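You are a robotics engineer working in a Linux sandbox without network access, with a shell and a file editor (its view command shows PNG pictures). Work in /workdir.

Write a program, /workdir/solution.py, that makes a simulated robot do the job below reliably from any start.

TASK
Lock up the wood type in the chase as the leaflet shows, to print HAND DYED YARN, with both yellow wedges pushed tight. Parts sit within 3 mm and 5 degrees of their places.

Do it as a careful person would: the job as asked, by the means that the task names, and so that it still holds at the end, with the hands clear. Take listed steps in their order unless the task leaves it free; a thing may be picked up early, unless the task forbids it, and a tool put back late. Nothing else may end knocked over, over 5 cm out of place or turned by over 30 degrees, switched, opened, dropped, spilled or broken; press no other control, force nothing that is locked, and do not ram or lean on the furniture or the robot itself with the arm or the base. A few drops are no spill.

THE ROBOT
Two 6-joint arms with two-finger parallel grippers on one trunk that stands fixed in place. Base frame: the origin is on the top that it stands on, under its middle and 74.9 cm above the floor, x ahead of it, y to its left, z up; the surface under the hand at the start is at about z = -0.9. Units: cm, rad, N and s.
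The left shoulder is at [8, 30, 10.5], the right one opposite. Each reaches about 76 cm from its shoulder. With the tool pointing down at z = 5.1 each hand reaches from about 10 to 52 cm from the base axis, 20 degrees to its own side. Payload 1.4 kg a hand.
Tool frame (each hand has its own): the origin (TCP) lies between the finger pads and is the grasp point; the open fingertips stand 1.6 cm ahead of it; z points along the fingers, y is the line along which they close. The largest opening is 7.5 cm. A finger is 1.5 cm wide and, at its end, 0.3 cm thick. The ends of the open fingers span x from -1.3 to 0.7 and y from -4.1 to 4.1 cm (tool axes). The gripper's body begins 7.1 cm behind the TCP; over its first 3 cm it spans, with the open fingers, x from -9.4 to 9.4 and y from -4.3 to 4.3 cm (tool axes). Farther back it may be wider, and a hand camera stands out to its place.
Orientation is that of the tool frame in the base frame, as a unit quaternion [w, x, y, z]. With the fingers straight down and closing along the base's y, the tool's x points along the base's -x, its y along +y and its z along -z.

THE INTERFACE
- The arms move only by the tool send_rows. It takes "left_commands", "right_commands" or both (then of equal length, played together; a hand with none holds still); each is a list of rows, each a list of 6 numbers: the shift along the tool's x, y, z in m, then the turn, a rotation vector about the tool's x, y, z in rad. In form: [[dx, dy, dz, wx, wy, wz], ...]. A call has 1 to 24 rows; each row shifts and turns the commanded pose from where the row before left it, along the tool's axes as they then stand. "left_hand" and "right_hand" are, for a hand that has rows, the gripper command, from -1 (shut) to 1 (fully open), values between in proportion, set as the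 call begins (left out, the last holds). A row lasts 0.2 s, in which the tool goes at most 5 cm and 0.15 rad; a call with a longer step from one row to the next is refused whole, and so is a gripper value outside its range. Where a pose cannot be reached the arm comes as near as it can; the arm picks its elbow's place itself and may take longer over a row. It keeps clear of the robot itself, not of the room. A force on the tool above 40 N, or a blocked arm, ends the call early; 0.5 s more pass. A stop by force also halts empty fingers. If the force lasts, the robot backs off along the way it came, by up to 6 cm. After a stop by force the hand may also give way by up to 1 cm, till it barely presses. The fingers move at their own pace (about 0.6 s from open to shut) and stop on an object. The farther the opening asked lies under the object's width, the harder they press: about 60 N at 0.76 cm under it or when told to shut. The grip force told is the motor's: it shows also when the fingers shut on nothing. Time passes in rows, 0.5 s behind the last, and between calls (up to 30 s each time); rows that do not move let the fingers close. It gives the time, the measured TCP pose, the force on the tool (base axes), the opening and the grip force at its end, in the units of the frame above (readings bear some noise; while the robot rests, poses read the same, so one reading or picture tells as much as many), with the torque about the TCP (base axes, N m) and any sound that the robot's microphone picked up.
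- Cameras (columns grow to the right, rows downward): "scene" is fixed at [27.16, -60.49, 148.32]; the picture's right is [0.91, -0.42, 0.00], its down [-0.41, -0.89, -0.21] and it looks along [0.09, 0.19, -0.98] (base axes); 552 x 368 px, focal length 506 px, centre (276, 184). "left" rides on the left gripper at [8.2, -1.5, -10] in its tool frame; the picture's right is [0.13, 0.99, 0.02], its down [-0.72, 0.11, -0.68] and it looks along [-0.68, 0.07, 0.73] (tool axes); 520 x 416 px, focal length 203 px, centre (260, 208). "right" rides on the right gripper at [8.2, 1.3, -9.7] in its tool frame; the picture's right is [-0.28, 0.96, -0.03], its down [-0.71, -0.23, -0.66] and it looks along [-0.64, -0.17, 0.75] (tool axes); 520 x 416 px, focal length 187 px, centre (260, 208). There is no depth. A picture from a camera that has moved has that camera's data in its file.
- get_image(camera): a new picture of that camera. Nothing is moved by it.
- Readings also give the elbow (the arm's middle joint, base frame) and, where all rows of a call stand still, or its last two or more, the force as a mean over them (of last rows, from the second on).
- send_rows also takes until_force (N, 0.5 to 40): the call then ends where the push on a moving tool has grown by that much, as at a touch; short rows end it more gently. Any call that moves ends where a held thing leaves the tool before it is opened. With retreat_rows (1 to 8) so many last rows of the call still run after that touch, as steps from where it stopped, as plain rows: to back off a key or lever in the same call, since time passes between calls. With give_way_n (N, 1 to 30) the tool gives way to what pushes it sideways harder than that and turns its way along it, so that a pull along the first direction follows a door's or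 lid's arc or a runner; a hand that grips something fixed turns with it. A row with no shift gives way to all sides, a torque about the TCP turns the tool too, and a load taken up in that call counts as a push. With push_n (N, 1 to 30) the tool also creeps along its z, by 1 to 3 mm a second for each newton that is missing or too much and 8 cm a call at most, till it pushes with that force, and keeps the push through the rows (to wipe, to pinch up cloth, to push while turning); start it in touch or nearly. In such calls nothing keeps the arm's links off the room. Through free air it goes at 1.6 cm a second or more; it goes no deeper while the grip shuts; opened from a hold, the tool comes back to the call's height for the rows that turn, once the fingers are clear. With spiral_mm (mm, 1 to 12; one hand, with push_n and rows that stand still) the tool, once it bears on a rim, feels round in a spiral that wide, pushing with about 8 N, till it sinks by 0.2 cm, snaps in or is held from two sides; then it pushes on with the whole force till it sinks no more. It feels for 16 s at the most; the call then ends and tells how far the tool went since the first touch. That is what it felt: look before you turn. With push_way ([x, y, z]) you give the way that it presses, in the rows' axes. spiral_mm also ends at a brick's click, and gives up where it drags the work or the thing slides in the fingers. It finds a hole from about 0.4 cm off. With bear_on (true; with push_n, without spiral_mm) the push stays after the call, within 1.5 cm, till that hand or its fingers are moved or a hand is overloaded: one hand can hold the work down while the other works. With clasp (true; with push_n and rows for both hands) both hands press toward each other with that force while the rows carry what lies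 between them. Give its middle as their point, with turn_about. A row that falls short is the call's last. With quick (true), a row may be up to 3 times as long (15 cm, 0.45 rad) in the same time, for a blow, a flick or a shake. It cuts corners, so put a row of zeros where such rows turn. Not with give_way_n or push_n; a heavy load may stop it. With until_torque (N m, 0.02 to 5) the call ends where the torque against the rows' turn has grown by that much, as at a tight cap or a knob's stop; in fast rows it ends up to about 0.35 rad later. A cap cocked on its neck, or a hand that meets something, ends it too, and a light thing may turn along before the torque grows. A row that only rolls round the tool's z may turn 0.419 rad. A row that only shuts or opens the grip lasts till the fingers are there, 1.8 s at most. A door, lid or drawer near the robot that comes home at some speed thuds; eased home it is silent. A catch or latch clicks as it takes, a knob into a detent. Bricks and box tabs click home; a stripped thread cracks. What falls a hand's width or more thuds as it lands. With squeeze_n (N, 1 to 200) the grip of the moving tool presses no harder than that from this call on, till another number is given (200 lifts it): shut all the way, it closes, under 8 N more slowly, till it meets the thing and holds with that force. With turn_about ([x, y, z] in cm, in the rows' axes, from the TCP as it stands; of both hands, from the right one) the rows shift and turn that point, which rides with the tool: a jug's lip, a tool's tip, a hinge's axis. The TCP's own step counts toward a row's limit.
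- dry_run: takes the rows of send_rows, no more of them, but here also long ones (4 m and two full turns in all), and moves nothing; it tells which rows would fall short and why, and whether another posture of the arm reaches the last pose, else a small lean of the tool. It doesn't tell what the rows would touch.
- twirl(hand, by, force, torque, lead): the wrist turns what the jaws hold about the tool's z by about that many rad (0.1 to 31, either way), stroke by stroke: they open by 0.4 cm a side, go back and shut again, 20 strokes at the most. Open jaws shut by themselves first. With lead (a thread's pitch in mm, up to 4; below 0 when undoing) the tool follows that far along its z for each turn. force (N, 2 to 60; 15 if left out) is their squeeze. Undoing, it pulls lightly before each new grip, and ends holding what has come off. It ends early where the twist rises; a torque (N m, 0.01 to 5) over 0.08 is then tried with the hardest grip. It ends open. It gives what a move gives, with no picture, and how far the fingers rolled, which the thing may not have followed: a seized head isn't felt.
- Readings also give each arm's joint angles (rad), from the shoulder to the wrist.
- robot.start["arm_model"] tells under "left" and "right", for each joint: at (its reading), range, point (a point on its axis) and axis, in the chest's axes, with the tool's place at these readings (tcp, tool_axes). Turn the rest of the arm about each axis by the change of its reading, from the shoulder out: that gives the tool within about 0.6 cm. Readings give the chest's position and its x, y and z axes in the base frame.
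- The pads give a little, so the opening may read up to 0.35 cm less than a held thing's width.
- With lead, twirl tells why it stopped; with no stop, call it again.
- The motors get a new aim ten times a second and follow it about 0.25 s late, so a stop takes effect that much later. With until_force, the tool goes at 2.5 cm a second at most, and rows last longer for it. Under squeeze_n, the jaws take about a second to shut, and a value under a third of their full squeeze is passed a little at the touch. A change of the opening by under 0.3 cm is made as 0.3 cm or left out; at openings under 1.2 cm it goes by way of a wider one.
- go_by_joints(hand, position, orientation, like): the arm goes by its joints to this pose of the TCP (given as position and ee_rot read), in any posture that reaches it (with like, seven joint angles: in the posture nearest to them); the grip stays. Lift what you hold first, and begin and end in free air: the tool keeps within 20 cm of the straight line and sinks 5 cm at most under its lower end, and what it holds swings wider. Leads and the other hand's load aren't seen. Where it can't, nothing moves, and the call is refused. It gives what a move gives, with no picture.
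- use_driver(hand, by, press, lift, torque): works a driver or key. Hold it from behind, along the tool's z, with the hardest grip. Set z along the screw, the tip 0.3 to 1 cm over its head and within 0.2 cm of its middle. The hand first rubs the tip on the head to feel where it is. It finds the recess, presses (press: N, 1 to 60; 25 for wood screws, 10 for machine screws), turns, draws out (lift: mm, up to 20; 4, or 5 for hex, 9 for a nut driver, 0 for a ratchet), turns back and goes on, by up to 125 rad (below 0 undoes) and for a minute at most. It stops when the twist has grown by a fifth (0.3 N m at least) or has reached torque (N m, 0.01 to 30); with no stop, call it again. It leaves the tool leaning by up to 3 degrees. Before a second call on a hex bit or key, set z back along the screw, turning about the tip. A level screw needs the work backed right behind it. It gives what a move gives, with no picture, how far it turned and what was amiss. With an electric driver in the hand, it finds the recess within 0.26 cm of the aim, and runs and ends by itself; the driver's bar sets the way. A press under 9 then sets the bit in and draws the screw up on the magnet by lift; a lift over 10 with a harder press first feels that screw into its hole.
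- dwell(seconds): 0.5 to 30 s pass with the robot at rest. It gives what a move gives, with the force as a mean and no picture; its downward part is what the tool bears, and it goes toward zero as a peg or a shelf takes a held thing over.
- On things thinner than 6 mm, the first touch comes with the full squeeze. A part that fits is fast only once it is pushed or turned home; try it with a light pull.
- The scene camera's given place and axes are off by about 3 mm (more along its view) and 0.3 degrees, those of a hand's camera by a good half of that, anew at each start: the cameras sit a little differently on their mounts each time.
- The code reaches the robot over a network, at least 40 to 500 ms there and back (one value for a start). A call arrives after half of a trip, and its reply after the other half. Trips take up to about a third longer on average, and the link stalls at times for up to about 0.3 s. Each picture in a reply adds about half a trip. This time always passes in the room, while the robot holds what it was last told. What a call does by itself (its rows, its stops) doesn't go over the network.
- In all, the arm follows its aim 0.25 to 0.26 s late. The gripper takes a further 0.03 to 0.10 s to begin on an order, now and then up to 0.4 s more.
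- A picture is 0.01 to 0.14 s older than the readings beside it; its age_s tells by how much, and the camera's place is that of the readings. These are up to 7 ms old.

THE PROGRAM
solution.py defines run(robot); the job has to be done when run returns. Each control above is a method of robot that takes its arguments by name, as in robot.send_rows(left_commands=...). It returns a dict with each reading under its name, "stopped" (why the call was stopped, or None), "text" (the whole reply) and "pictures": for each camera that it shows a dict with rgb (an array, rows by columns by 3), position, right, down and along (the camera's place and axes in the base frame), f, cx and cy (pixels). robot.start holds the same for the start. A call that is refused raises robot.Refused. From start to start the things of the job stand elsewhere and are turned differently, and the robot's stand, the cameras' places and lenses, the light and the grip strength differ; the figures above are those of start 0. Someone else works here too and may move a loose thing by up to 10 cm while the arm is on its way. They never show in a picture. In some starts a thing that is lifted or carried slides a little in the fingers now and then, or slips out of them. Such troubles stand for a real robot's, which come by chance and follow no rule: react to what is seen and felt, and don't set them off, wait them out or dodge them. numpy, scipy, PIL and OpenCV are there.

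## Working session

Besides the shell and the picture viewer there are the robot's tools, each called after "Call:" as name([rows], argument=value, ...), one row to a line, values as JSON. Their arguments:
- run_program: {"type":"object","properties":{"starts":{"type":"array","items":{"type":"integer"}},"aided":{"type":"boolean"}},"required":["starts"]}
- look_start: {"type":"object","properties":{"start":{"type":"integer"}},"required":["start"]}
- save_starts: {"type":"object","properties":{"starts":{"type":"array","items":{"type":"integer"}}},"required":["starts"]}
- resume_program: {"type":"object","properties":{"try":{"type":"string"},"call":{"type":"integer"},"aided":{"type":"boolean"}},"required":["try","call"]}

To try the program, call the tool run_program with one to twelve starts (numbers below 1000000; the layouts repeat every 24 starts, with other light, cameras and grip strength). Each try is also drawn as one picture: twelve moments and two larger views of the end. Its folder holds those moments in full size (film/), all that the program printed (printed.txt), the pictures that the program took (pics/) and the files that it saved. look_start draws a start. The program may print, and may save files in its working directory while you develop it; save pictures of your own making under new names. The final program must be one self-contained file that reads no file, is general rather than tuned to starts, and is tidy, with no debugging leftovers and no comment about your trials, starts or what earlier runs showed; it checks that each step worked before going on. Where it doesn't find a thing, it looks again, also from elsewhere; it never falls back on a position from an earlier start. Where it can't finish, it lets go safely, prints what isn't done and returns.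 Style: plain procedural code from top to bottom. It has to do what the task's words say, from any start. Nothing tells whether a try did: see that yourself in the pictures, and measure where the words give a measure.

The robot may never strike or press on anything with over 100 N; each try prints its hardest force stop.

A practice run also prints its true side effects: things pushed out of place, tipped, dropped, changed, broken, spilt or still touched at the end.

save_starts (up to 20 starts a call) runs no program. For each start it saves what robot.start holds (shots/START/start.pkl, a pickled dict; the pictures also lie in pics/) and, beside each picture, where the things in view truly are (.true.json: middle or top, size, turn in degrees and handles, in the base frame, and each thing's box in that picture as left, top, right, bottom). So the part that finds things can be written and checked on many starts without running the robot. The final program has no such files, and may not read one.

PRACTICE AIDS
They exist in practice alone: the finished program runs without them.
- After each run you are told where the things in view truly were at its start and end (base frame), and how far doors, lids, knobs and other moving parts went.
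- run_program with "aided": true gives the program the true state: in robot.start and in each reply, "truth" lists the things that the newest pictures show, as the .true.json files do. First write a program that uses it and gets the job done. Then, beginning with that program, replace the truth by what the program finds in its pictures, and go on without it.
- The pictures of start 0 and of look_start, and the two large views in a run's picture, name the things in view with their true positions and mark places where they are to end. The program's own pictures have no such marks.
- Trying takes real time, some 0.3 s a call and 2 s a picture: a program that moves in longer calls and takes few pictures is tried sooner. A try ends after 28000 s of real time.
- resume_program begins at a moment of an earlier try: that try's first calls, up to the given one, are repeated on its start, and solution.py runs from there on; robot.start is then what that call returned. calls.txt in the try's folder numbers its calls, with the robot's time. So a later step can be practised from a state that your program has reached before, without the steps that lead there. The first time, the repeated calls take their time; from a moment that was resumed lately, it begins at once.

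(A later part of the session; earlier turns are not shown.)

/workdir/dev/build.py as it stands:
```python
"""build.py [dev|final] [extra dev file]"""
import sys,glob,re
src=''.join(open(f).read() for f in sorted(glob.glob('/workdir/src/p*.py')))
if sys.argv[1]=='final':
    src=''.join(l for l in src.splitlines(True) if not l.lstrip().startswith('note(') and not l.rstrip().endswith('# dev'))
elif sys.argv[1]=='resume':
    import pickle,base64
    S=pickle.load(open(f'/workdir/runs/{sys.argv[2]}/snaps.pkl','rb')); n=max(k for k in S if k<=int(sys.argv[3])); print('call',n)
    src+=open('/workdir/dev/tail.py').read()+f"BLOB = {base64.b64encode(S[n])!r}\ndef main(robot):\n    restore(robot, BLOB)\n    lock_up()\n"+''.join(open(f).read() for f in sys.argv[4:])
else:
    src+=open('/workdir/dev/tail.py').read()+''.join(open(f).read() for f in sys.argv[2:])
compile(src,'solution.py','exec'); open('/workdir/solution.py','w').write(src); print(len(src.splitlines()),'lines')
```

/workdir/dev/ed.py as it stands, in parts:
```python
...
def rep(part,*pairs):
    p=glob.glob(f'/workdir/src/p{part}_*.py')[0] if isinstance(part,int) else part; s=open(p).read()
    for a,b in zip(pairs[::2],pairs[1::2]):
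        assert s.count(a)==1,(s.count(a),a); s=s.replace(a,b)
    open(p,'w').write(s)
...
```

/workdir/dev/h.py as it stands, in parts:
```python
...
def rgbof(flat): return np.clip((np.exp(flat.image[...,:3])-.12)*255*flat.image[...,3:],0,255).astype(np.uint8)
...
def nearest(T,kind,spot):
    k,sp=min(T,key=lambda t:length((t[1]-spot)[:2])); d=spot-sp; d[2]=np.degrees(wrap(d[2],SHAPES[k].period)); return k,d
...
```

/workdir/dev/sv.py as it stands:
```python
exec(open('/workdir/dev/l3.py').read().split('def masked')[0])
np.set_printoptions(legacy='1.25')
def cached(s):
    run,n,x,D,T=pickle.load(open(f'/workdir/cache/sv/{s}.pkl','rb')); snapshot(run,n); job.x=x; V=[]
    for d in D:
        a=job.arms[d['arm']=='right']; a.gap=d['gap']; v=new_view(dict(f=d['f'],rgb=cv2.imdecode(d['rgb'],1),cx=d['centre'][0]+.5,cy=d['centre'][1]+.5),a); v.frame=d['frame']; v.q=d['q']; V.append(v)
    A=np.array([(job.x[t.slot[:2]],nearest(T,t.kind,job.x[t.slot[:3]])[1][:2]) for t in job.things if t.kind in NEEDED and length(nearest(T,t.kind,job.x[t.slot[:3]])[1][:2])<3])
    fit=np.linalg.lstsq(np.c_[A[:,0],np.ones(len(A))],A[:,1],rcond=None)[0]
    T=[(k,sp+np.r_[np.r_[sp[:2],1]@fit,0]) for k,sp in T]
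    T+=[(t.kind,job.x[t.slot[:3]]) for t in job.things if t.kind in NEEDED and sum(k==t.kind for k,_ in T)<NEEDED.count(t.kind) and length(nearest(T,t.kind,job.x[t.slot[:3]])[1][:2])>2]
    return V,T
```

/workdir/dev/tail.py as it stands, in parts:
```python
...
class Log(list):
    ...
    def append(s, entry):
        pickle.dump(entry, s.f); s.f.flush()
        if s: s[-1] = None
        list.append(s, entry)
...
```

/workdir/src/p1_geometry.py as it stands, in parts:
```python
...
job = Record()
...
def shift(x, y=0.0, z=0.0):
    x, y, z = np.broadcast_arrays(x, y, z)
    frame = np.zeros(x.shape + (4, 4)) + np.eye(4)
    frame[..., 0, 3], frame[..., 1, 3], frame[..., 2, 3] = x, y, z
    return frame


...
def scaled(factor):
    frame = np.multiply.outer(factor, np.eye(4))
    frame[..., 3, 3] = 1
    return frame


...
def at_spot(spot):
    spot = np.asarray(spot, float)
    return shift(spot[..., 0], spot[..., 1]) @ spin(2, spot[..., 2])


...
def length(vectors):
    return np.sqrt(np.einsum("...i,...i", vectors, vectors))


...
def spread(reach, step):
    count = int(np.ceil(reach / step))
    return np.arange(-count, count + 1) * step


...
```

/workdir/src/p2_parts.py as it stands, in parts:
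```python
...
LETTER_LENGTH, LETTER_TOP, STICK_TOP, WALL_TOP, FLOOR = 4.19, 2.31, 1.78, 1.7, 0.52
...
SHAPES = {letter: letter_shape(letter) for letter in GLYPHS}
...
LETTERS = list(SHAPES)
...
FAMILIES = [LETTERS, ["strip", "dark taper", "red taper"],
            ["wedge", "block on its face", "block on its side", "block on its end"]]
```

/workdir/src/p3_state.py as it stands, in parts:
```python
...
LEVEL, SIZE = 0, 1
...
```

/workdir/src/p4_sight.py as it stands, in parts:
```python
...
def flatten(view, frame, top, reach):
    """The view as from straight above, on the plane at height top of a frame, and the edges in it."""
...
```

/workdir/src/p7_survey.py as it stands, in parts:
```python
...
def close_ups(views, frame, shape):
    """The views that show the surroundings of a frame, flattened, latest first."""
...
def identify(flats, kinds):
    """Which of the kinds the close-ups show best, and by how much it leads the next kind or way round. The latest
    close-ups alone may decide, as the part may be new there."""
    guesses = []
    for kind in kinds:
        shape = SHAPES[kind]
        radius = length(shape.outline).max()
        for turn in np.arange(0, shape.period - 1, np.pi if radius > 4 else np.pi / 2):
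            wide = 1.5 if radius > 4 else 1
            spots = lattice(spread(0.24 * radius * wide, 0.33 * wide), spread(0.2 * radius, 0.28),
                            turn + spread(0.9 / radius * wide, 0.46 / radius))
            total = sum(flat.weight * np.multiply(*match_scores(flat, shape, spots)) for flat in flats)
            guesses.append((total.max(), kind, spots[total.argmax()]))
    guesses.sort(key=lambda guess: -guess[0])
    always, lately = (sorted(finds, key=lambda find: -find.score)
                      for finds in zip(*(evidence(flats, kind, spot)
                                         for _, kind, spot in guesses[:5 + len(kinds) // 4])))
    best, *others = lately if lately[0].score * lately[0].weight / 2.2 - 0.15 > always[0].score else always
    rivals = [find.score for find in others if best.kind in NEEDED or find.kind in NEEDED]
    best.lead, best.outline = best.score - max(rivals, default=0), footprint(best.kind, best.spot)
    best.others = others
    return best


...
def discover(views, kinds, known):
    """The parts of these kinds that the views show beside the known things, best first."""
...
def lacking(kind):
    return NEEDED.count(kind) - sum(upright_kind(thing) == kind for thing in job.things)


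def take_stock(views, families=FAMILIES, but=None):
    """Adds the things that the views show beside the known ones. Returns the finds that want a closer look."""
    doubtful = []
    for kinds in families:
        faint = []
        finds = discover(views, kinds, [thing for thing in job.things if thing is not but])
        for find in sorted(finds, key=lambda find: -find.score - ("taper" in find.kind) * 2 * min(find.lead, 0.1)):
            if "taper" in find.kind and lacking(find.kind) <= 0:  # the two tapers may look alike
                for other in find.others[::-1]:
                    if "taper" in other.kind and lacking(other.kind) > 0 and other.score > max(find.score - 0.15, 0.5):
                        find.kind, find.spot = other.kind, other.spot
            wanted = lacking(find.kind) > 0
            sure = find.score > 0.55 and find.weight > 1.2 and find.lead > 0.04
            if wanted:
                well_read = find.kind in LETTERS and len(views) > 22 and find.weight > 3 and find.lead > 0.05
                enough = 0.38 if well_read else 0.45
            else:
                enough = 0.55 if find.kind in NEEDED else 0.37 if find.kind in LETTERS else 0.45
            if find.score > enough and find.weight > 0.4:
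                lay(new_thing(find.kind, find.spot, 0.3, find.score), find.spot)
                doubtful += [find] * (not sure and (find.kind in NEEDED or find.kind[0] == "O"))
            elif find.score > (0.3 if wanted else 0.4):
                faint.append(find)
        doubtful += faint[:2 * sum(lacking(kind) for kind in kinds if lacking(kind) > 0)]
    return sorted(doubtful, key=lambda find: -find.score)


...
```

```bash
cd /workdir && python - <<'E'
exec(open('dev/ed.py').read())
rep('src/p7_survey.py',
'''spread(0.2 * radius, 0.28),
                            turn''','''spread(0.2 * radius * wide, 0.28),
                            turn''',
'''        for find in sorted(finds, key=lambda find: -find.score - ("taper" in find.kind) * 2 * min(find.lead, 0.1)):
            if "taper" in find.kind and lacking(find.kind) <= 0:  # the two tapers may look alike
                for other in find.others[::-1]:
                    if "taper" in other.kind and lacking(other.kind) > 0 and other.score > max(find.score - 0.15, 0.5):
                        find.kind, find.spot = other.kind, other.spot
''','''        sticks = kinds == FAMILIES[1]
        for find in sorted(finds, key=lambda find: -find.score - sticks * 2 * min(find.lead, 0.1)):
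            if sticks and lacking(find.kind) <= 0:  # in hard light one stick may look like another
                for other in find.others[::-1]:
                    if lacking(other.kind) > 0 and other.score > max(find.score - 0.15, 0.47):
                        find.kind, find.spot, find.lead = other.kind, other.spot, 0
''')
E
python dev/build.py dev && cat > dev/l16.py <<'E'
exec(open('/workdir/dev/sv.py').read())
import glob
S=[int(a) for a in sys.argv[1:]] or sorted(int(os.path.basename(p)[:-4]) for p in glob.glob('cache/sv/*.pkl'))
for s in S:
    V,T=cached(s); job.things=[t for t in job.things if t.kind in LETTERS or t.kind=='chase']; t0=time.process_time()
    D=take_stock(V,[FAMILIES[1]]); out=[]
    for t in job.things:
        if t.kind in FAMILIES[1]:
            k,d=nearest(T,t.kind,job.x[t.slot[:3]])[:2]; bad=k!=t.kind or length(d[:2])>1.2 or abs(d[2])>6
            out.append(f"{t.kind[0]}:{t.score:.2f}"+(f' BAD{job.x[t.slot[:2]].round()}{d.round(1)}' if bad else ''))
    print(s,len(V),*sorted(out),'LACK'*any(lacking(k)>0 for k in FAMILIES[1]),[(f.kind[0],round(f.score,2)) for f in D],round(time.process_time()-t0),flush=True)
E
head -5 dev/l3.py; ls cache/sv | tr '\n' ' '; grep -n "FAMILIES" src/*.py
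```

```text
2746 lines
exec(open('/workdir/dev/h.py').read())
from multiprocessing import Pool
TRUE={0:[57.5,-6.4,5.67],1:[44.5,-5.1,5.53],2:[50.7,.5,4.56],3:[51.5,-4.5,4.52],4:[52.5,-6.8,5.42],5:[54.9,-6,5.39],6:[49.5,1,5.68],7:[48,-.6,5.69],8:[57,-26.2,4.86],9:[53.9,-15.2,4.85],10:[56.2,-5.2,5.53],11:[56.9,-13.2,4.94],12:[33.7,44.6,.68],13:[58.7,-32,4.91],14:[40,29.7,.21],15:[53,-17.9,4.78],16:[51.1,-6.6,4.49],17:[64.8,-16.5,5.46],18:[50,-29.2,4.75],19:[50.6,-6.6,4.82],20:[57,-13.2,5.4],21:[55,-8.3,4.95],22:[46.7,-4.7,4.84],23:[51,-4.2,4.72]}
def masked(view):
    free=np.ones(view.image.shape[:2],np.uint8)
1204.pkl 1213.pkl 1214.pkl 14.pkl 1454.pkl 16.pkl 17.pkl 18.pkl 19.pkl 20.pkl 21.pkl 22.pkl 23.pkl 25.pkl 26.pkl 30.pkl 31.pkl 32.pkl 34.pkl 35.pkl 37.pkl 39.pkl 41.pkl 42.pkl 43.pkl 49.pkl 5.pkl 50.pkl 51.pkl 52.pkl 53.pkl 54.pkl 55.pkl 56.pkl 57.pkl 58.pkl 59.pkl 65.pkl 72.pkl 74.pkl 79.pkl 84.pkl 85.pkl 86.pkl src/p2_parts.py:133:FAMILIES = [LETTERS, ["strip", "dark taper", "red taper"],
src/p7_survey.py:172:    if kind in FAMILIES[1]:
src/p7_survey.py:296:def take_stock(views, families=FAMILIES, but=None):
src/p7_survey.py:302:        sticks = kinds == FAMILIES[1]
src/p8_carry.py:29:    stick = thing.kind in FAMILIES[1]
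src/p8_carry.py:97:    if thing.kind in FAMILIES[1]:
src/p8z_fallen.py:191:    turns = [] if upright_kind(thing) in FAMILIES[1] else [(1.57, 0), (1.4, 0.3), (1.25, 1), (1.12, 2.5), (1.0, 5)]
src/p9_forme.py:236:    family, lack = next(kinds for kinds in FAMILIES if kind in kinds), lacking(kind)
src/p9_forme.py:295:    if step.kind in FAMILIES[1] and thing.kind != step.kind and not in_the_way and roll_over(thing):
```

```bash
cd /workdir && export OMP_NUM_THREADS=1 OPENBLAS_NUM_THREADS=1; (python dev/l16.py 84 85 86 1204 1213 1214 1454 5 14 16 17 18 19 20 21 22 23 25 26 30 31 32 > /tmp/a.txt 2>&1 &  python dev/l16.py 34 35 37 39 41 42 43 49 50 51 52 53 54 55 56 57 58 59 65 72 74 79 > /tmp/b.txt 2>&1; wait); cat /tmp/a.txt /tmp/b.txt
```

```text
84 74 d:0.72 r:0.78 s:0.51 s:0.62  [('s', 0.51)] 15
85 54 d:0.68 r:0.78 s:0.61 s:0.63  [('d', 0.68)] 15
86 46 d:0.80 r:0.76 s:0.60 s:0.69  [] 14
1204 28 d:0.78 r:0.75 s:0.78 s:0.79  [] 12
1213 20 d:0.79 r:0.82 s:0.72 s:0.72  [] 13
1214 52 d:0.76 r:0.72 s:0.55 s:0.65  [] 16
1454 34 d:0.79 r:0.78 s:0.51 s:0.55  [('s', 0.55), ('s', 0.51)] 12
5 32 d:0.70 r:0.77 s:0.70 s:0.70  [] 13
14 22 d:0.71 r:0.74 s:0.62 s:0.74  [] 10
16 46 d:0.79 r:0.81 s:0.58 s:0.62  [] 13
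17 20 d:0.75 r:0.77 s:0.66 s:0.75  [] 9
18 20 d:0.72 r:0.80 s:0.62 s:0.70  [] 10
19 20 d:0.72 r:0.83 s:0.76 s:0.81  [] 11
20 22 d:0.76 r:0.81 s:0.53 s:0.70  [('s', 0.53)] 13
21 20 d:0.77 r:0.81 s:0.77 s:0.78  [] 12
22 52 d:0.77 r:0.78 s:0.71 s:0.74  [] 16
23 20 d:0.84 r:0.81 s:0.66 s:0.73  [] 13
25 22 d:0.78 r:0.81 s:0.71 s:0.78  [] 11
26 24 d:0.80 r:0.76 s:0.58 s:0.58  [] 13
30 20 d:0.78 r:0.83 s:0.60 s:0.66  [] 12
31 22 d:0.74 r:0.73 s:0.81 s:0.81  [] 11
32 22 d:0.81 r:0.79 s:0.68 s:0.70  [] 11
34 22 d:0.73 r:0.82 s:0.78 s:0.81  [] 12
35 22 d:0.83 r:0.80 s:0.64 s:0.65  [] 12
37 20 d:0.80 r:0.77 s:0.76 s:0.78  [] 12
39 20 d:0.77 r:0.80 s:0.79 s:0.81  [] 10
41 20 d:0.76 r:0.76 s:0.70 s:0.77  [] 11
42 20 d:0.72 r:0.78 s:0.75 s:0.78  [] 11
43 32 d:0.75 r:0.82 s:0.53 BAD[ 29. -28.][ -2.6  -5.5 174.3] s:0.57  [('s', 0.53)] 13
49 20 d:0.77 r:0.80 s:0.73 s:0.75  [] 11
50 20 d:0.67 r:0.79 s:0.63 s:0.66  [] 12
51 20 d:0.79 r:0.80 s:0.59 s:0.61  [] 10
52 22 d:0.78 r:0.76 s:0.71 s:0.72  [] 10
53 20 d:0.65 r:0.80 s:0.70 s:0.72  [] 10
54 22 d:0.75 r:0.77 s:0.71 s:0.71  [] 10
55 54 d:0.58 r:0.80 s:0.59 s:0.70  [] 12
56 22 d:0.77 r:0.81 s:0.67 s:0.73  [] 11
57 20 d:0.79 r:0.78 s:0.60 s:0.65  [] 12
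58 22 d:0.68 r:0.78 s:0.58 s:0.64  [] 13
59 20 d:0.75 r:0.82 s:0.73 s:0.74  [] 12
65 20 d:0.80 r:0.77 s:0.58 s:0.59  [] 11
72 22 d:0.71 r:0.79 s:0.56 s:0.72  [] 12
74 22 d:0.74 r:0.81 s:0.72 s:0.76  [] 13
79 30 d:0.79 r:0.79 s:0.69 s:0.73  [] 12
```

```bash
cd /workdir && cat > dev/l17.py <<'E'
exec(open('/workdir/dev/sv.py').read())
V,T=cached(int(sys.argv[1])); print([(k,sp.round(1)) for k,sp in T if k in FAMILIES[1]]); print([(t.kind,job.x[t.slot[:3]].round(1)) for t in job.things if t.kind in FAMILIES[1]])
job.things=[t for t in job.things if t.kind in LETTERS or t.kind=='chase']; ims=[]
for f in discover(V,FAMILIES[1],job.things)[:6]:
    print(f.kind,f.spot.round(1),round(f.score,2),round(f.lead,2),round(f.weight,1),[(o.kind[0],round(o.score,2)) for o in f.others[:3]])
    flats=close_ups(V,shift(0,0,job.x[LEVEL])@at_spot(f.spot)@scaled(job.x[SIZE]),SHAPES['strip'])
    ims.append(np.hstack(([cv2.resize(rgbof(flatten(fl.view,fl.frame,STICK_TOP,[12,7])),None,fx=1.5,fy=1.5,interpolation=cv2.INTER_CUBIC) for fl in flats]*5)[:5]))
cv2.imwrite('v/a.png',np.vstack(ims)[...,::-1])
E
python dev/l17.py 43
```

```text
[('strip', array([ 28.9, -36.4,  -3.1])), ('strip', array([ 15.4, -32.1,  -1.4])), ('dark taper', array([ 11.8, -16. ,   1.9])), ('red taper', array([ 31.1, -22.7,  -3. ]))]
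[('red taper', array([ 31.1, -22.7,  -3. ])), ('dark taper', array([ 11.8, -16. ,   1.9])), ('strip', array([ 28.5, -28.2,   0. ])), ('strip', array([ 15.4, -32.1,   1.7]))]
red taper [ 31.1 -22.7  -3. ] 0.82 0.2 6.3 [('r', 0.62), ('s', 0.4), ('d', 0.33)]
dark taper [ 11.8 -16.    1.9] 0.75 0.24 3.6 [('d', 0.51), ('r', 0.45), ('r', 0.28)]
strip [ 15.5 -32.1   1.7] 0.57 0.2 4.0 [('r', 0.37), ('r', 0.35), ('d', 0.31)]
strip [ 28.5 -28.2   0. ] 0.53 0.14 7.0 [('d', 0.4), ('r', 0.31), ('r', 0.27)]
red taper [ -7.2 -28.8   1.6] 0.39 0.13 2.1 [('r', 0.26), ('d', 0.17), ('d', 0.09)]
red taper [ -7.9 -22.4   1.5] 0.38 0.12 3.0 [('r', 0.26), ('d', 0.05), ('s', 0.04)]
```

View /workdir/v/a.png

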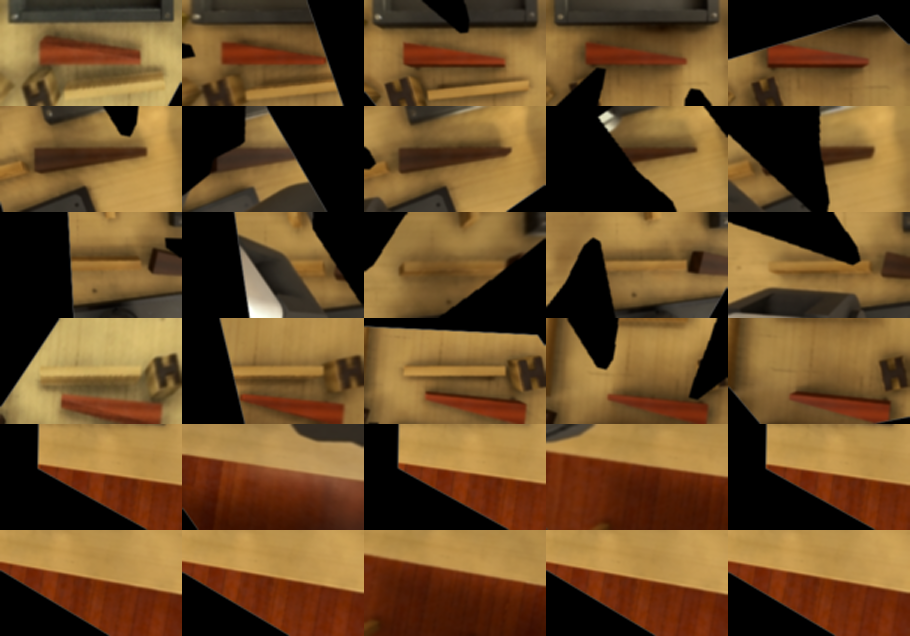

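```bash
cd /workdir && cat src/p9_forme.py
```

```text
# ---------------------------------------------------------------- pushing parts home

SNUG, TIGHT = 4, 16  # the forces on the wedges


def off_place(step, thing):
    """How far a part is from a step's place, along the chase's axes: x, y and yaw."""
    off = spot_of(inverse(in_chase([*step.spot[:2], 0])) @ thing_frame(thing))
    return np.r_[off[:2], wrap(off[2] - step.spot[2], thing.shape.period)]


def shortfall(step):
    """How far a step's part has yet to be pushed."""
    off = off_place(step, step.thing)[:2]
    return -off @ spin(2, step.spot[2])[:2, 0] if step.kind == "wedge" else (off * [1, -1]).max()


def run_up(thing):
    return 0.3 if "taper" in thing.kind else 0.55


def plan_push(thing, way, distance):
    """To push a part one way: the arm, the frame of its shut fingers as they touch, and how far they can go.
    None if they have no room."""
    frame = thing_frame(thing)
    corners = footprint(thing.kind, spot_of(frame))
    side = (outward(corners) @ way).argmin()
    inward, ends = -outward(corners)[side], corners[[side, (side + 1) % 4]]
    half = length(ends[1] - ends[0]) / 2
    face = shift(*ends.mean(0), frame[2, 3]) @ spin(2, np.arctan2(inward[1], inward[0]))
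    levels = [0.55, 0.95, 1.35] if "taper" in thing.kind or not thing.seated else [0.55]
    yaw, lean, tilt, aside, height = lattice(np.arange(8) * np.pi / 4, [-0.3, -0.15, 0, 0.15, 0.3, 0.45, 0.6],
                                             spread(0.5, 0.17), spread(2, 1) * max(0.25, 0.22 * half), levels).T
    tools = spin(1, -lean) @ spin(0, tilt) @ spin(2, yaw) @ DOWN @ shift(0, 0, -1.5)
    points = apply(tools, SHUT_BALLS[:, :3])
    lift = height * job.x[SIZE] - (points[..., 2] - SHUT_BALLS[:, 3]).min(1)
    heights, fronts = points[..., 2] + lift[:, None], points[..., 0] + SHUT_BALLS[:, 3]
    lead, tip_lead = (np.where(heights < top, fronts, -9).max(1)
                      for top in (thing.shape.top * job.x[SIZE], height[:, None] + 0.65))
    tools = face @ shift(-lead, aside, lift) @ tools
    astray = np.where(heights < height[:, None] + 0.65, abs(points[..., 1] + aside[:, None]), 9).min(1)
    awkward = (3 * np.maximum(lead - tip_lead, 0) + 5 * (height - 0.55) ** 2
               + 2 * lean ** 2 + 3 * tilt ** 2 + 1.2 * abs(np.sin(2 * yaw))
               + 2 * (aside / max(half, 1)) ** 2 + 8 * np.maximum(astray + 0.2 - half, 0) + tried_before(tools))
    awkward[lead < -1] = np.inf  # the fingertips would pass over the part
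    plans = []
    for arm in job.arms:
        costs = awkward + strain(arm, None, shift(*(-run_up(thing) * way)) @ tools, 0) + 2 * (not arm.at_work)
        fair = np.argsort(costs)[:150]
        for far in [distance, *np.arange(1.5, distance - 1.5, 1.5)]:
            total = (costs[fair] + 0.5 * strain(arm, thing, shift(*(far * way)) @ tools[fair], 0)
                     + 2 * (distance - far) ** 0.5)
            plans.append((total.min(), arm, tools[fair[total.argmin()]], far))
    cost, *plan = min(plans, key=lambda plan: plan[0])
    note("push plan", plan[0].name, cost, plan[2])
    return plan if np.isfinite(cost) else None


def get_behind(thing, way, distance):
    """Brings shut fingers down behind a part. Returns the plan for the push, brought up to date."""
    plan, back = plan_push(thing, way, distance), -run_up(thing) * way
    if not plan:
        raise Trouble(f"the fingers find no room beside the {thing.kind}")
    arm, tool, far = plan
    beside = inverse(thing_frame(thing)) @ tool
    travel(arm, reachable(arm, shift(*back, 2.8) @ tool), 0)
    look(arm)
    tool = thing_frame(thing) @ beside
    descend(arm, shift(*back, 2.2) @ tool, 0.15)
    glide(arm, shift(*back) @ tool, within=0.25)
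    return arm, tool, far


def back_off(arm, way):
    tool = shift(*(-0.4 * way)) @ tool_frame(arm)
    glide(arm, shift(0, 0, [0, HOVER]) @ tool, within=np.inf)


def push_home(step, axis):
    """Pushes a part to the left wall (axis 0) or to the head (axis 1), and a little the other way too."""
    homeward = (thing_frame(job.chase)[:2, :2] * [-1, 1]).T
    way, distance = homeward[axis], max((off_place(step, step.thing)[:2] * [1, -1])[axis], 0)
    arm, tool, _ = get_behind(step.thing, way, distance)
    glide(arm, [tool, shift(*((distance + 0.7) * way + 0.35 * homeward[1 - axis])) @ tool], 0.35)
    note("pushed", axis, distance)
    if step.pushes[axis] > 2:
        job.failed.append(tool)
    back_off(arm, way)
    closed = off_place(step, step.thing) * [1 - axis, axis, 0.8]
    job.x[step.thing.slot[:3]] -= thing_frame(job.chase)[:3, :3] @ closed
    loosen(step.thing, 0.2 + 0.2 * distance, 0.2 / length(step.thing.shape.outline).max())
    check_on(arm, step.thing)


def press(arm, line, way, force):
    """Presses the fingertips with a force (x, y, z), keeping them on the line that runs one way through a tool
    frame. Returns how far along it they are."""
    off = (apply(tool_frame(arm), TIP) - apply(line, TIP))[0]
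    astray = off - (off @ way) * way
    q = reachable(arm, shift(*(off - astray)) @ line)
    lead = leverage(arm, q, force - 0.25 * length(force) * np.tanh(astray / 0.5))
    aim = q + arm.bias + lead + FRICTION_LAG * np.tanh(lead * STIFFNESS / length(force) / 10) / 2
    send(arm, [*np.linspace(arm.aim, aim, 4)[1:], aim])
    return (apply(tool_frame(arm), TIP) - apply(line, TIP))[0] @ way


def relax(arm):
    send(arm, np.linspace(arm.aim, arm.q, 5)[1:])


def drive_wedge(step):
    """Pushes a wedge along its wall until it goes no farther under the step's force, bearing down on it so that
    it does not climb. Where the hand lacks room for the whole way, it pushes part of the way."""
    place, wedge = in_chase(step.spot), step.thing
    way = place[:3, 0]
    distance = max((place - thing_frame(wedge))[:3, 3] @ way, 0)
    arm, tool, far = get_behind(wedge, way[:2], distance)
    if far < distance:
        glide(arm, [tool, shift(*(far * way)) @ tool], 0.4)
        back_off(arm, way[:2])
        job.x[wedge.slot[:2]] += (far - 0.4) * way[:2]
        loosen(wedge, 0.4, 0.05)
        check_on(arm, wedge)
        return
    home = shift(*((place - thing_frame(wedge)) @ [-2.15, 0, 0, 1])[:2]) @ tool
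    glide(arm, [tool, shift(*(0.4 * way)) @ home], 0.4)
    for force in [*np.arange(3, step.force, 2.5), step.force]:
        along = press(arm, home, way, force * (way - [0, 0, 0.4]))
        note("press", force, along, apply(inverse(place) @ tool_frame(arm), TIP)[0], place[:3, :3].T @ LOG[-1]["r"][arm.name + "_wrist_force"])
        if along > 0.9:
            break
    relax(arm)
    glide(arm, shift(*((along - 0.9) * way)) @ home, 0.4)
    rise(arm, HOVER)
    job.x[wedge.slot[:3]] = spot_of(shift(*(min(along, 0) * way)) @ place)
    reset_doubt(wedge, [0.3, 0.3, 0.04, 0.12, 0.01, 0.04])
    may_have_slid(way * (0.1 + max(along, 0)) * step.force / TIGHT)
    step.pushes[0] += 1
    step.firm = force > (SNUG + TIGHT) / 2
    check_on(arm, wedge, 1 + (step.force == TIGHT))


def may_have_slid(move):
    """Allows for the whole forme having been pushed along or turned."""
    for share, turn in ((1, 0), (0, length(move) / 20)):
        change = np.zeros(len(job.x))
        for thing in forme():
            x, y = job.x[thing.slot[:2]] - job.x[job.chase.slot[:2]]
            change[thing.slot[:3]] = share * move + turn * np.array([-y, x, 1])
        job.cov += np.outer(change, change)


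def end_lifts(wedge):
    """How far a wedge's two ends stand above the chase's floor."""
    return apply(inverse(in_chase([0, 0, 0])) @ thing_frame(wedge), lattice([-2.15, 2.15], [0], [0]))[:, 2]


def get_on_top(thing, along):
    """Brings shut fingers down to just above a part's top. Returns the arm and the frame in which they touch it."""
    top = apply(shape_frame(thing), np.array([[along, 0, thing.shape.top]]) + [*thing.shape.outline.mean(0), 0])[0]
    yaw, tilt = lattice(spread(3, 0.25), spread(0.6, 0.1)).T
    tools = shift(*top) @ spin(2, yaw) @ DOWN @ spin(1, tilt) @ shift(0, 0, -1.6)
    costs = np.array([strain(arm, thing, tools, 0) + 3 * abs(tilt) + (not arm.at_work) for arm in job.arms])
    if np.isinf(costs.min()):
        raise Trouble(f"the top of the {thing.kind} cannot be reached")
    arm, tool = job.arms[costs.min(1).argmin()], tools[costs.min(0).argmin()]
    travel(arm, reachable(arm, shift(0, 0, 2.5) @ tool), 0)
    descend(arm, shift(0, 0, 0.5) @ tool, 0.15)
    return arm, tool


def tamp(wedge):
    """Presses down a wedge that has climbed."""
    (arm, tool), down = get_on_top(wedge, 2 * end_lifts(wedge).argmax() - 1), np.array([0, 0, -1.0])
    for force in (3, 8, 14, 20):
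        press(arm, tool, down, force * down)
    relax(arm)
    rise(arm, HOVER)
    lay(wedge, job.x[wedge.slot[:3]])


def nudge(thing, tries):
    """Moves a part that is hemmed in to where it has more room: from behind if the fingers fit, else by its top."""
    rim = apply(shape_frame(thing), skin(thing.shape)) * [1, 1, 0] + [0, 0, job.x[LEVEL] + 1.3]
    moves = np.vstack([1.8 * COMPASS, 3 * COMPASS]) @ thing_frame(job.chase)[:3, :3].T
    room = room_around(rim + np.linspace(moves / 3, moves, 3)[:, :, None], 0, [thing])
    merits = job.chance.normal(room.mean((0, 2)) + room[-1].mean(1), 0.01 * min(tries, 5) ** 2)
    moves = moves[np.argsort(-merits), :2]
    for move in 1.8 * unit(moves[:4]):
        if plan_push(thing, unit(move), length(move)):
            arm, tool, far = get_behind(thing, unit(move), length(move))
            glide(arm, [tool, shift(*(far * unit(move))) @ tool], 0.35)
            note("shove", thing.kind, move, far)
            break
    else:
        (arm, tool), move = get_on_top(thing, 0), moves[0]
        note("nudge", thing.kind, move)
        glide(arm, tool, 0.3, force=(0, 0, -4))
        glide(arm, shift(*move) @ tool, 0.4, force=(0, 0, -4))
    job.failed.append(tool)
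    rise(arm, HOVER)
    job.x[thing.slot[:2]] += 0.7 * move
    lose(thing, 1.5)


# ---------------------------------------------------------------- the job

def check_on(arm, thing, count=1, stray=2):
    """Looks at a part so many times, and from elsewhere if need be. One that does not show counts as lost."""
    before, views = job.looks, [look(arm)]
    while len(views) < (count if thing.seen > before else 4) and views[-1]:
        views.append(look_closely(job.x[thing.slot[:3]], views))
    if thing.seen <= before:
        lose(thing, stray)
        raise Trouble(f"the {thing.kind} is gone")


def find_chase_again():
    """Looks for a chase that may have been moved, with what lies in it."""
    spot, before = job.x[job.chase.slot[:3]], job.looks
    views = list(islice(sweep(spot[:2], 20), 4))
    if job.chase.seen <= before:
        move = at_spot(find_chase([soften(view) for view in views + [scene_view()]], spot, 12)) @ inverse(at_spot(spot))
        note("chase moved", spot_of(move @ at_spot(spot)) - spot)
        for thing in forme():
            job.x[thing.slot[:3]] = spot_of(move @ thing_frame(thing))
            loosen(thing, 0.5, 0.05)
        go_over(views)
    job.chase.misses = 0


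def search_for(kind, middle, radius, count, in_chase_too=True):
    """Looks for one more part of a kind, in so many views round a middle. True if it is found."""
    family, lack = next(kinds for kinds in FAMILIES if kind in kinds), lacking(kind)
    views, but = list(islice(sweep(middle, radius), count)), job.chase if in_chase_too else None
    for find in take_stock(views, [family], but)[:3] if views else []:
        if lacking(kind) >= lack:
            for _ in range(2):
                views += filter(None, [look_closely(find.spot, views)])
            take_stock(views[-3:], [family], but)
    go_over(views[-5:])
    return lacking(kind) < lack


def leaflet_steps():
    """The parts in the leaflet's order, with their spots in the chase, whose head is at +y."""
    steps = []
    (left, foot), (right, head) = -INSIDE / 2, INSIDE / 2
    y = head
    for line in LINES:
        if line != LINES[0]:
            steps.append(("strip", [left + 6.705, y - STRIP_WIDTH / 2, 0]))
            y -= STRIP_WIDTH
        x = left
        for letter in line:
            steps.append((letter, [x + LETTER_WIDTH[letter] / 2, y - LETTER_LENGTH / 2, 0]))
            x += LETTER_WIDTH[letter]
        y -= LETTER_LENGTH
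    steps += [("dark taper", [x + 1.553, head - 7.475, -np.pi / 2]), ("red taper", [left + 6.68, y - 1.475, 0]),
              ("wedge", [right - 0.86, head - 7.475, np.pi / 2 - HALF_TAPER]),
              ("wedge", [left + 6.68, foot + 0.86, np.pi + HALF_TAPER])]
    return [Record(kind=kind, spot=np.array(spot), thing=None, done=False, force=SNUG, fetches=0, drags=0, landings=0,
                   stuck=0, inspections=0, pushes=[0, 0], firm=False) for kind, spot in steps]


def loose_parts(step):
    return [thing for thing in job.things if upright_kind(thing) == step.kind
            and not any(thing is other.thing for other in job.steps if other is not step)]


def fetch(step):
    """Takes up the handiest part for a step, or first draws it to where it can be taken."""
    for _ in range(2):
        for thing in job.things:
            if (not loose_parts(step) and step.kind in LETTERS and thing.kind in LETTERS
                    and lacking(thing.kind) < 0 and not thing.seated):
                read_again(thing)
        if not loose_parts(step):
            for thing in job.things:
                if "taper" in step.kind and "taper" in thing.kind and not thing.seated:
                    forget(thing)
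            search_for(step.kind, job.middle, 55, 24, step.fetches > 0)
    if not loose_parts(step):
        raise GiveUp(f"no {step.kind} is to be seen")
    if any(near_place(step, thing) for thing in loose_parts(step)):
        return
    parts = sorted(loose_parts(step), key=lambda thing: -thing.trust)
    in_the_way = [thing for thing in parts if job.x[thing.slot[3]]]
    parts = in_the_way or parts[:max(len(parts) + min(lacking(step.kind), 0), 1) + step.stuck // 4]
    set_fixtures(max(0.5 - 0.25 * step.stuck, -0.25))
    plans = [(*(plan_pick(step, thing) if thing.kind == step.kind else plan_turn(thing)), thing) for thing in parts]
    cost, arm, hold, easiest, thing = min(plans, key=lambda plan: plan[0])
    if step.kind in FAMILIES[1] and thing.kind != step.kind and not in_the_way and roll_over(thing):
        return
    if np.isinf(cost) or easiest > 3.5 + step.drags and remoteness(thing_frame(thing)[None, :3, 3]) > 2:
        drag_cost, *plan = min(((*plan_drag(thing), thing) for thing in parts if not job.x[thing.slot[3]]),
                               key=lambda plan: plan[0], default=[np.inf])
        if drag_cost < min(6 + 1.5 * step.stuck, 20):
            note("drag", step.kind, job.x[thing.slot[:3]], easiest, drag_cost, plan[2])
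            step.drags += 1
            drag(*plan)
            return
    if np.isinf(cost):
        step.stuck, step.pushes = step.stuck + 1, [0, 0]
        if job.x[thing.slot[3]] or thing.kind != step.kind:
            return nudge(thing, step.stuck)
        raise Trouble(f"the {step.kind} cannot be reached")
    note("fetch", step.kind, job.x[thing.slot[:3]], arm.name, cost, "at", hold[:3, 3], "z", hold[:3, 2], "y", hold[:3, 1])
    step.thing, step.fetches, step.landings, step.pushes = thing, step.fetches + 1, 0, [0, 0]
    take_up(arm, thing, hold)


def near_place(step, thing):
    """Whether a part lies in the chase so that pushing will bring it to a step's place."""
    off = off_place(step, thing)
    return (thing.kind == step.kind and thing.seated and abs(off[2]) < 0.4
            and length(off[:2]) < (7.5 if step.kind == "wedge" else 2.6))


def advance(step):
    """Does the next thing that a step needs. True when it needs nothing more."""
    if step.thing and step.thing.holder:
        arm = step.thing.holder
        if step.thing.kind != step.kind:
            turn_up(step.thing)
            return False
        deliver(step, step.thing)
        check_on(arm, step.thing)
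        return False
    step.thing = next((thing for thing in loose_parts(step) if near_place(step, thing)), None)
    if step.thing is None:
        note("off", step.kind, "loose")
        fetch(step)
        return False
    off = off_place(step, step.thing)
    note("off", step.kind, off * [1, 1, 57.3], end_lifts(step.thing) if step.kind == "wedge" else "")
    if step.kind == "wedge":
        if step.pushes[1] < 2 and end_lifts(step.thing).max() > 0.25:
            step.pushes = [0, step.pushes[1] + 1]
            tamp(step.thing)
        elif step.pushes[0] < (3 if shortfall(step) > (0.25 if step.force == TIGHT else 3) else 1):
            drive_wedge(step)
        else:
            return True
        return False
    if (off[:2] * [1, -1]).min() < -0.33 and step.inspections < 2:
        step.inspections += 1
        inspect(step.thing)
        return False
    gaps = off[:2] * [1, -1] + abs(off[2]) - np.interp(step.pushes, [0, 1, 3, 4], [0.15, 0.22, 0.35, 0.9])
    if gaps.max() > 0:
        step.pushes[gaps.argmax()] += 1
        push_home(step, gaps.argmax())
    elif step.kind == "dark taper" and step.inspections < 5 and is_perched(step):
        step.inspections += 1
        inspect(step.thing)
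    else:
        return True
    return False


def regroup():
    """After a trouble, gets the hands clear and checks on whatever is in doubt."""
    for arm in job.arms:
        if arm.held and arm.gap < 0.4:
            thing = arm.held
            let_go(thing)
            lose(thing, 4)
        recover(arm)
        if tool_frame(arm)[2, 3] < job.x[LEVEL] + HOVER + 1:
            rise(arm, job.x[LEVEL] + HOVER + 2.5 - tool_frame(arm)[2, 3])
    if job.chase.misses > 2:
        find_chase_again()
    for thing in job.things:
        if any(step.done and thing is step.thing for step in job.steps):
            continue
        if thing.empty_grips > 1:
            job.phantoms.append(footprint(thing.kind, job.x[thing.slot[:3]]))
            forget(thing)
        elif thing.misses > 2 and thing is not job.chase and not any(arm.held for arm in job.arms):
            check_on(max(job.arms, key=lambda arm: arm.at_work), thing, stray=0)


def carry_out(step):
    trouble = None
    for _ in range(60):
        try:
            if trouble:
                regroup()
            trouble = None
            find_lost()
            step.done = advance(step)
            if step.done:
                return
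        except Trouble as new_trouble:
            trouble = new_trouble
            note("TROUBLE", trouble)
    raise GiveUp(trouble or f"the {step.kind} will not go into its place")


def still_done(step):
    return step.done and any(thing is step.thing for thing in job.things) and near_place(step, step.thing)


def lock_up():
    """Puts the parts in, with the wedges snug, and then pushes the wedges tight."""
    for _ in range(2 * len(job.steps)):
        to_do = [step for step in job.steps if not still_done(step)]
        if to_do:
            carry_out(to_do[0])
        elif job.steps[-1].force < TIGHT:
            for step in job.steps[-2:]:
                step.force, step.done, step.pushes = TIGHT, False, [0, 0]
    for step in job.steps:  # dev
        note("end", step.kind, off_place(step, step.thing) * [1, 1, 57.3], end_lifts(step.thing) if step.kind == "wedge" else "")


def put_aside(arm):
    """Sets down on the table what a hand still holds."""
    for _ in range(4):
        try:
            regroup()
            if arm.held:
                frames, costs = free_frames(arm.held)
                frame = frames[(costs + strain(arm, arm.held, frames @ hold_of(arm.held), arm.gap + 1.5)).argmin()]
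                set_down(arm.held, lambda _: shift(0, 0, [0.5, -0.15]) @ frame, False)
            return
        except Trouble:
            continue


def run(robot):
    begin(robot)
    try:
        survey()
        lock_up()
    except (GiveUp, Trouble) as reason:
        print("Giving up:", reason)
    for arm in job.arms:
        if arm.held:
            put_aside(arm)
    park_both()
    for number, step in enumerate(job.steps, 1):
        # The dark taper shows poorly in the chase, but its wedge gets home only if the taper is home too.
        if not still_done(step) or step.kind != "dark taper" and abs(shortfall(step)) > 0.3:
            print(f"Not done: part {number} ({step.kind}) is not in its place.")
        elif step.kind == "wedge" and not step.firm:
            print(f"Not done: part {number} (wedge) is not tight.")
```

```bash
cd /workdir && cat dev/build.py && python dev/build.py dev && free -m && du -sh runs cache && df -h /workdir | tail -1
```

```text
"""build.py [dev|final] [extra dev file]"""
import sys,glob,re
src=''.join(open(f).read() for f in sorted(glob.glob('/workdir/src/p*.py')))
if sys.argv[1]=='final':
    src=''.join(l for l in src.splitlines(True) if not l.lstrip().startswith('note(') and not l.rstrip().endswith('# dev'))
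elif sys.argv[1]=='resume':
    import pickle,base64
    S=pickle.load(open(f'/workdir/runs/{sys.argv[2]}/snaps.pkl','rb')); n=max(k for k in S if k<=int(sys.argv[3])); print('call',n)
    src+=open('/workdir/dev/tail.py').read()+f"BLOB = {base64.b64encode(S[n])!r}\ndef main(robot):\n    restore(robot, BLOB)\n    lock_up()\n"+''.join(open(f).read() for f in sys.argv[4:])
else:
    src+=open('/workdir/dev/tail.py').read()+''.join(open(f).read() for f in sys.argv[2:])
compile(src,'solution.py','exec'); open('/workdir/solution.py','w').write(src); print(len(src.splitlines()),'lines')
2746 lines
               total        used        free      shared  buff/cache   available
Mem:            3984         409        3408          13         424        3575
Swap:              0           0           0
17G	runs
1.9G	cache
/dev/vda        252G   23G   59G  28% /
```

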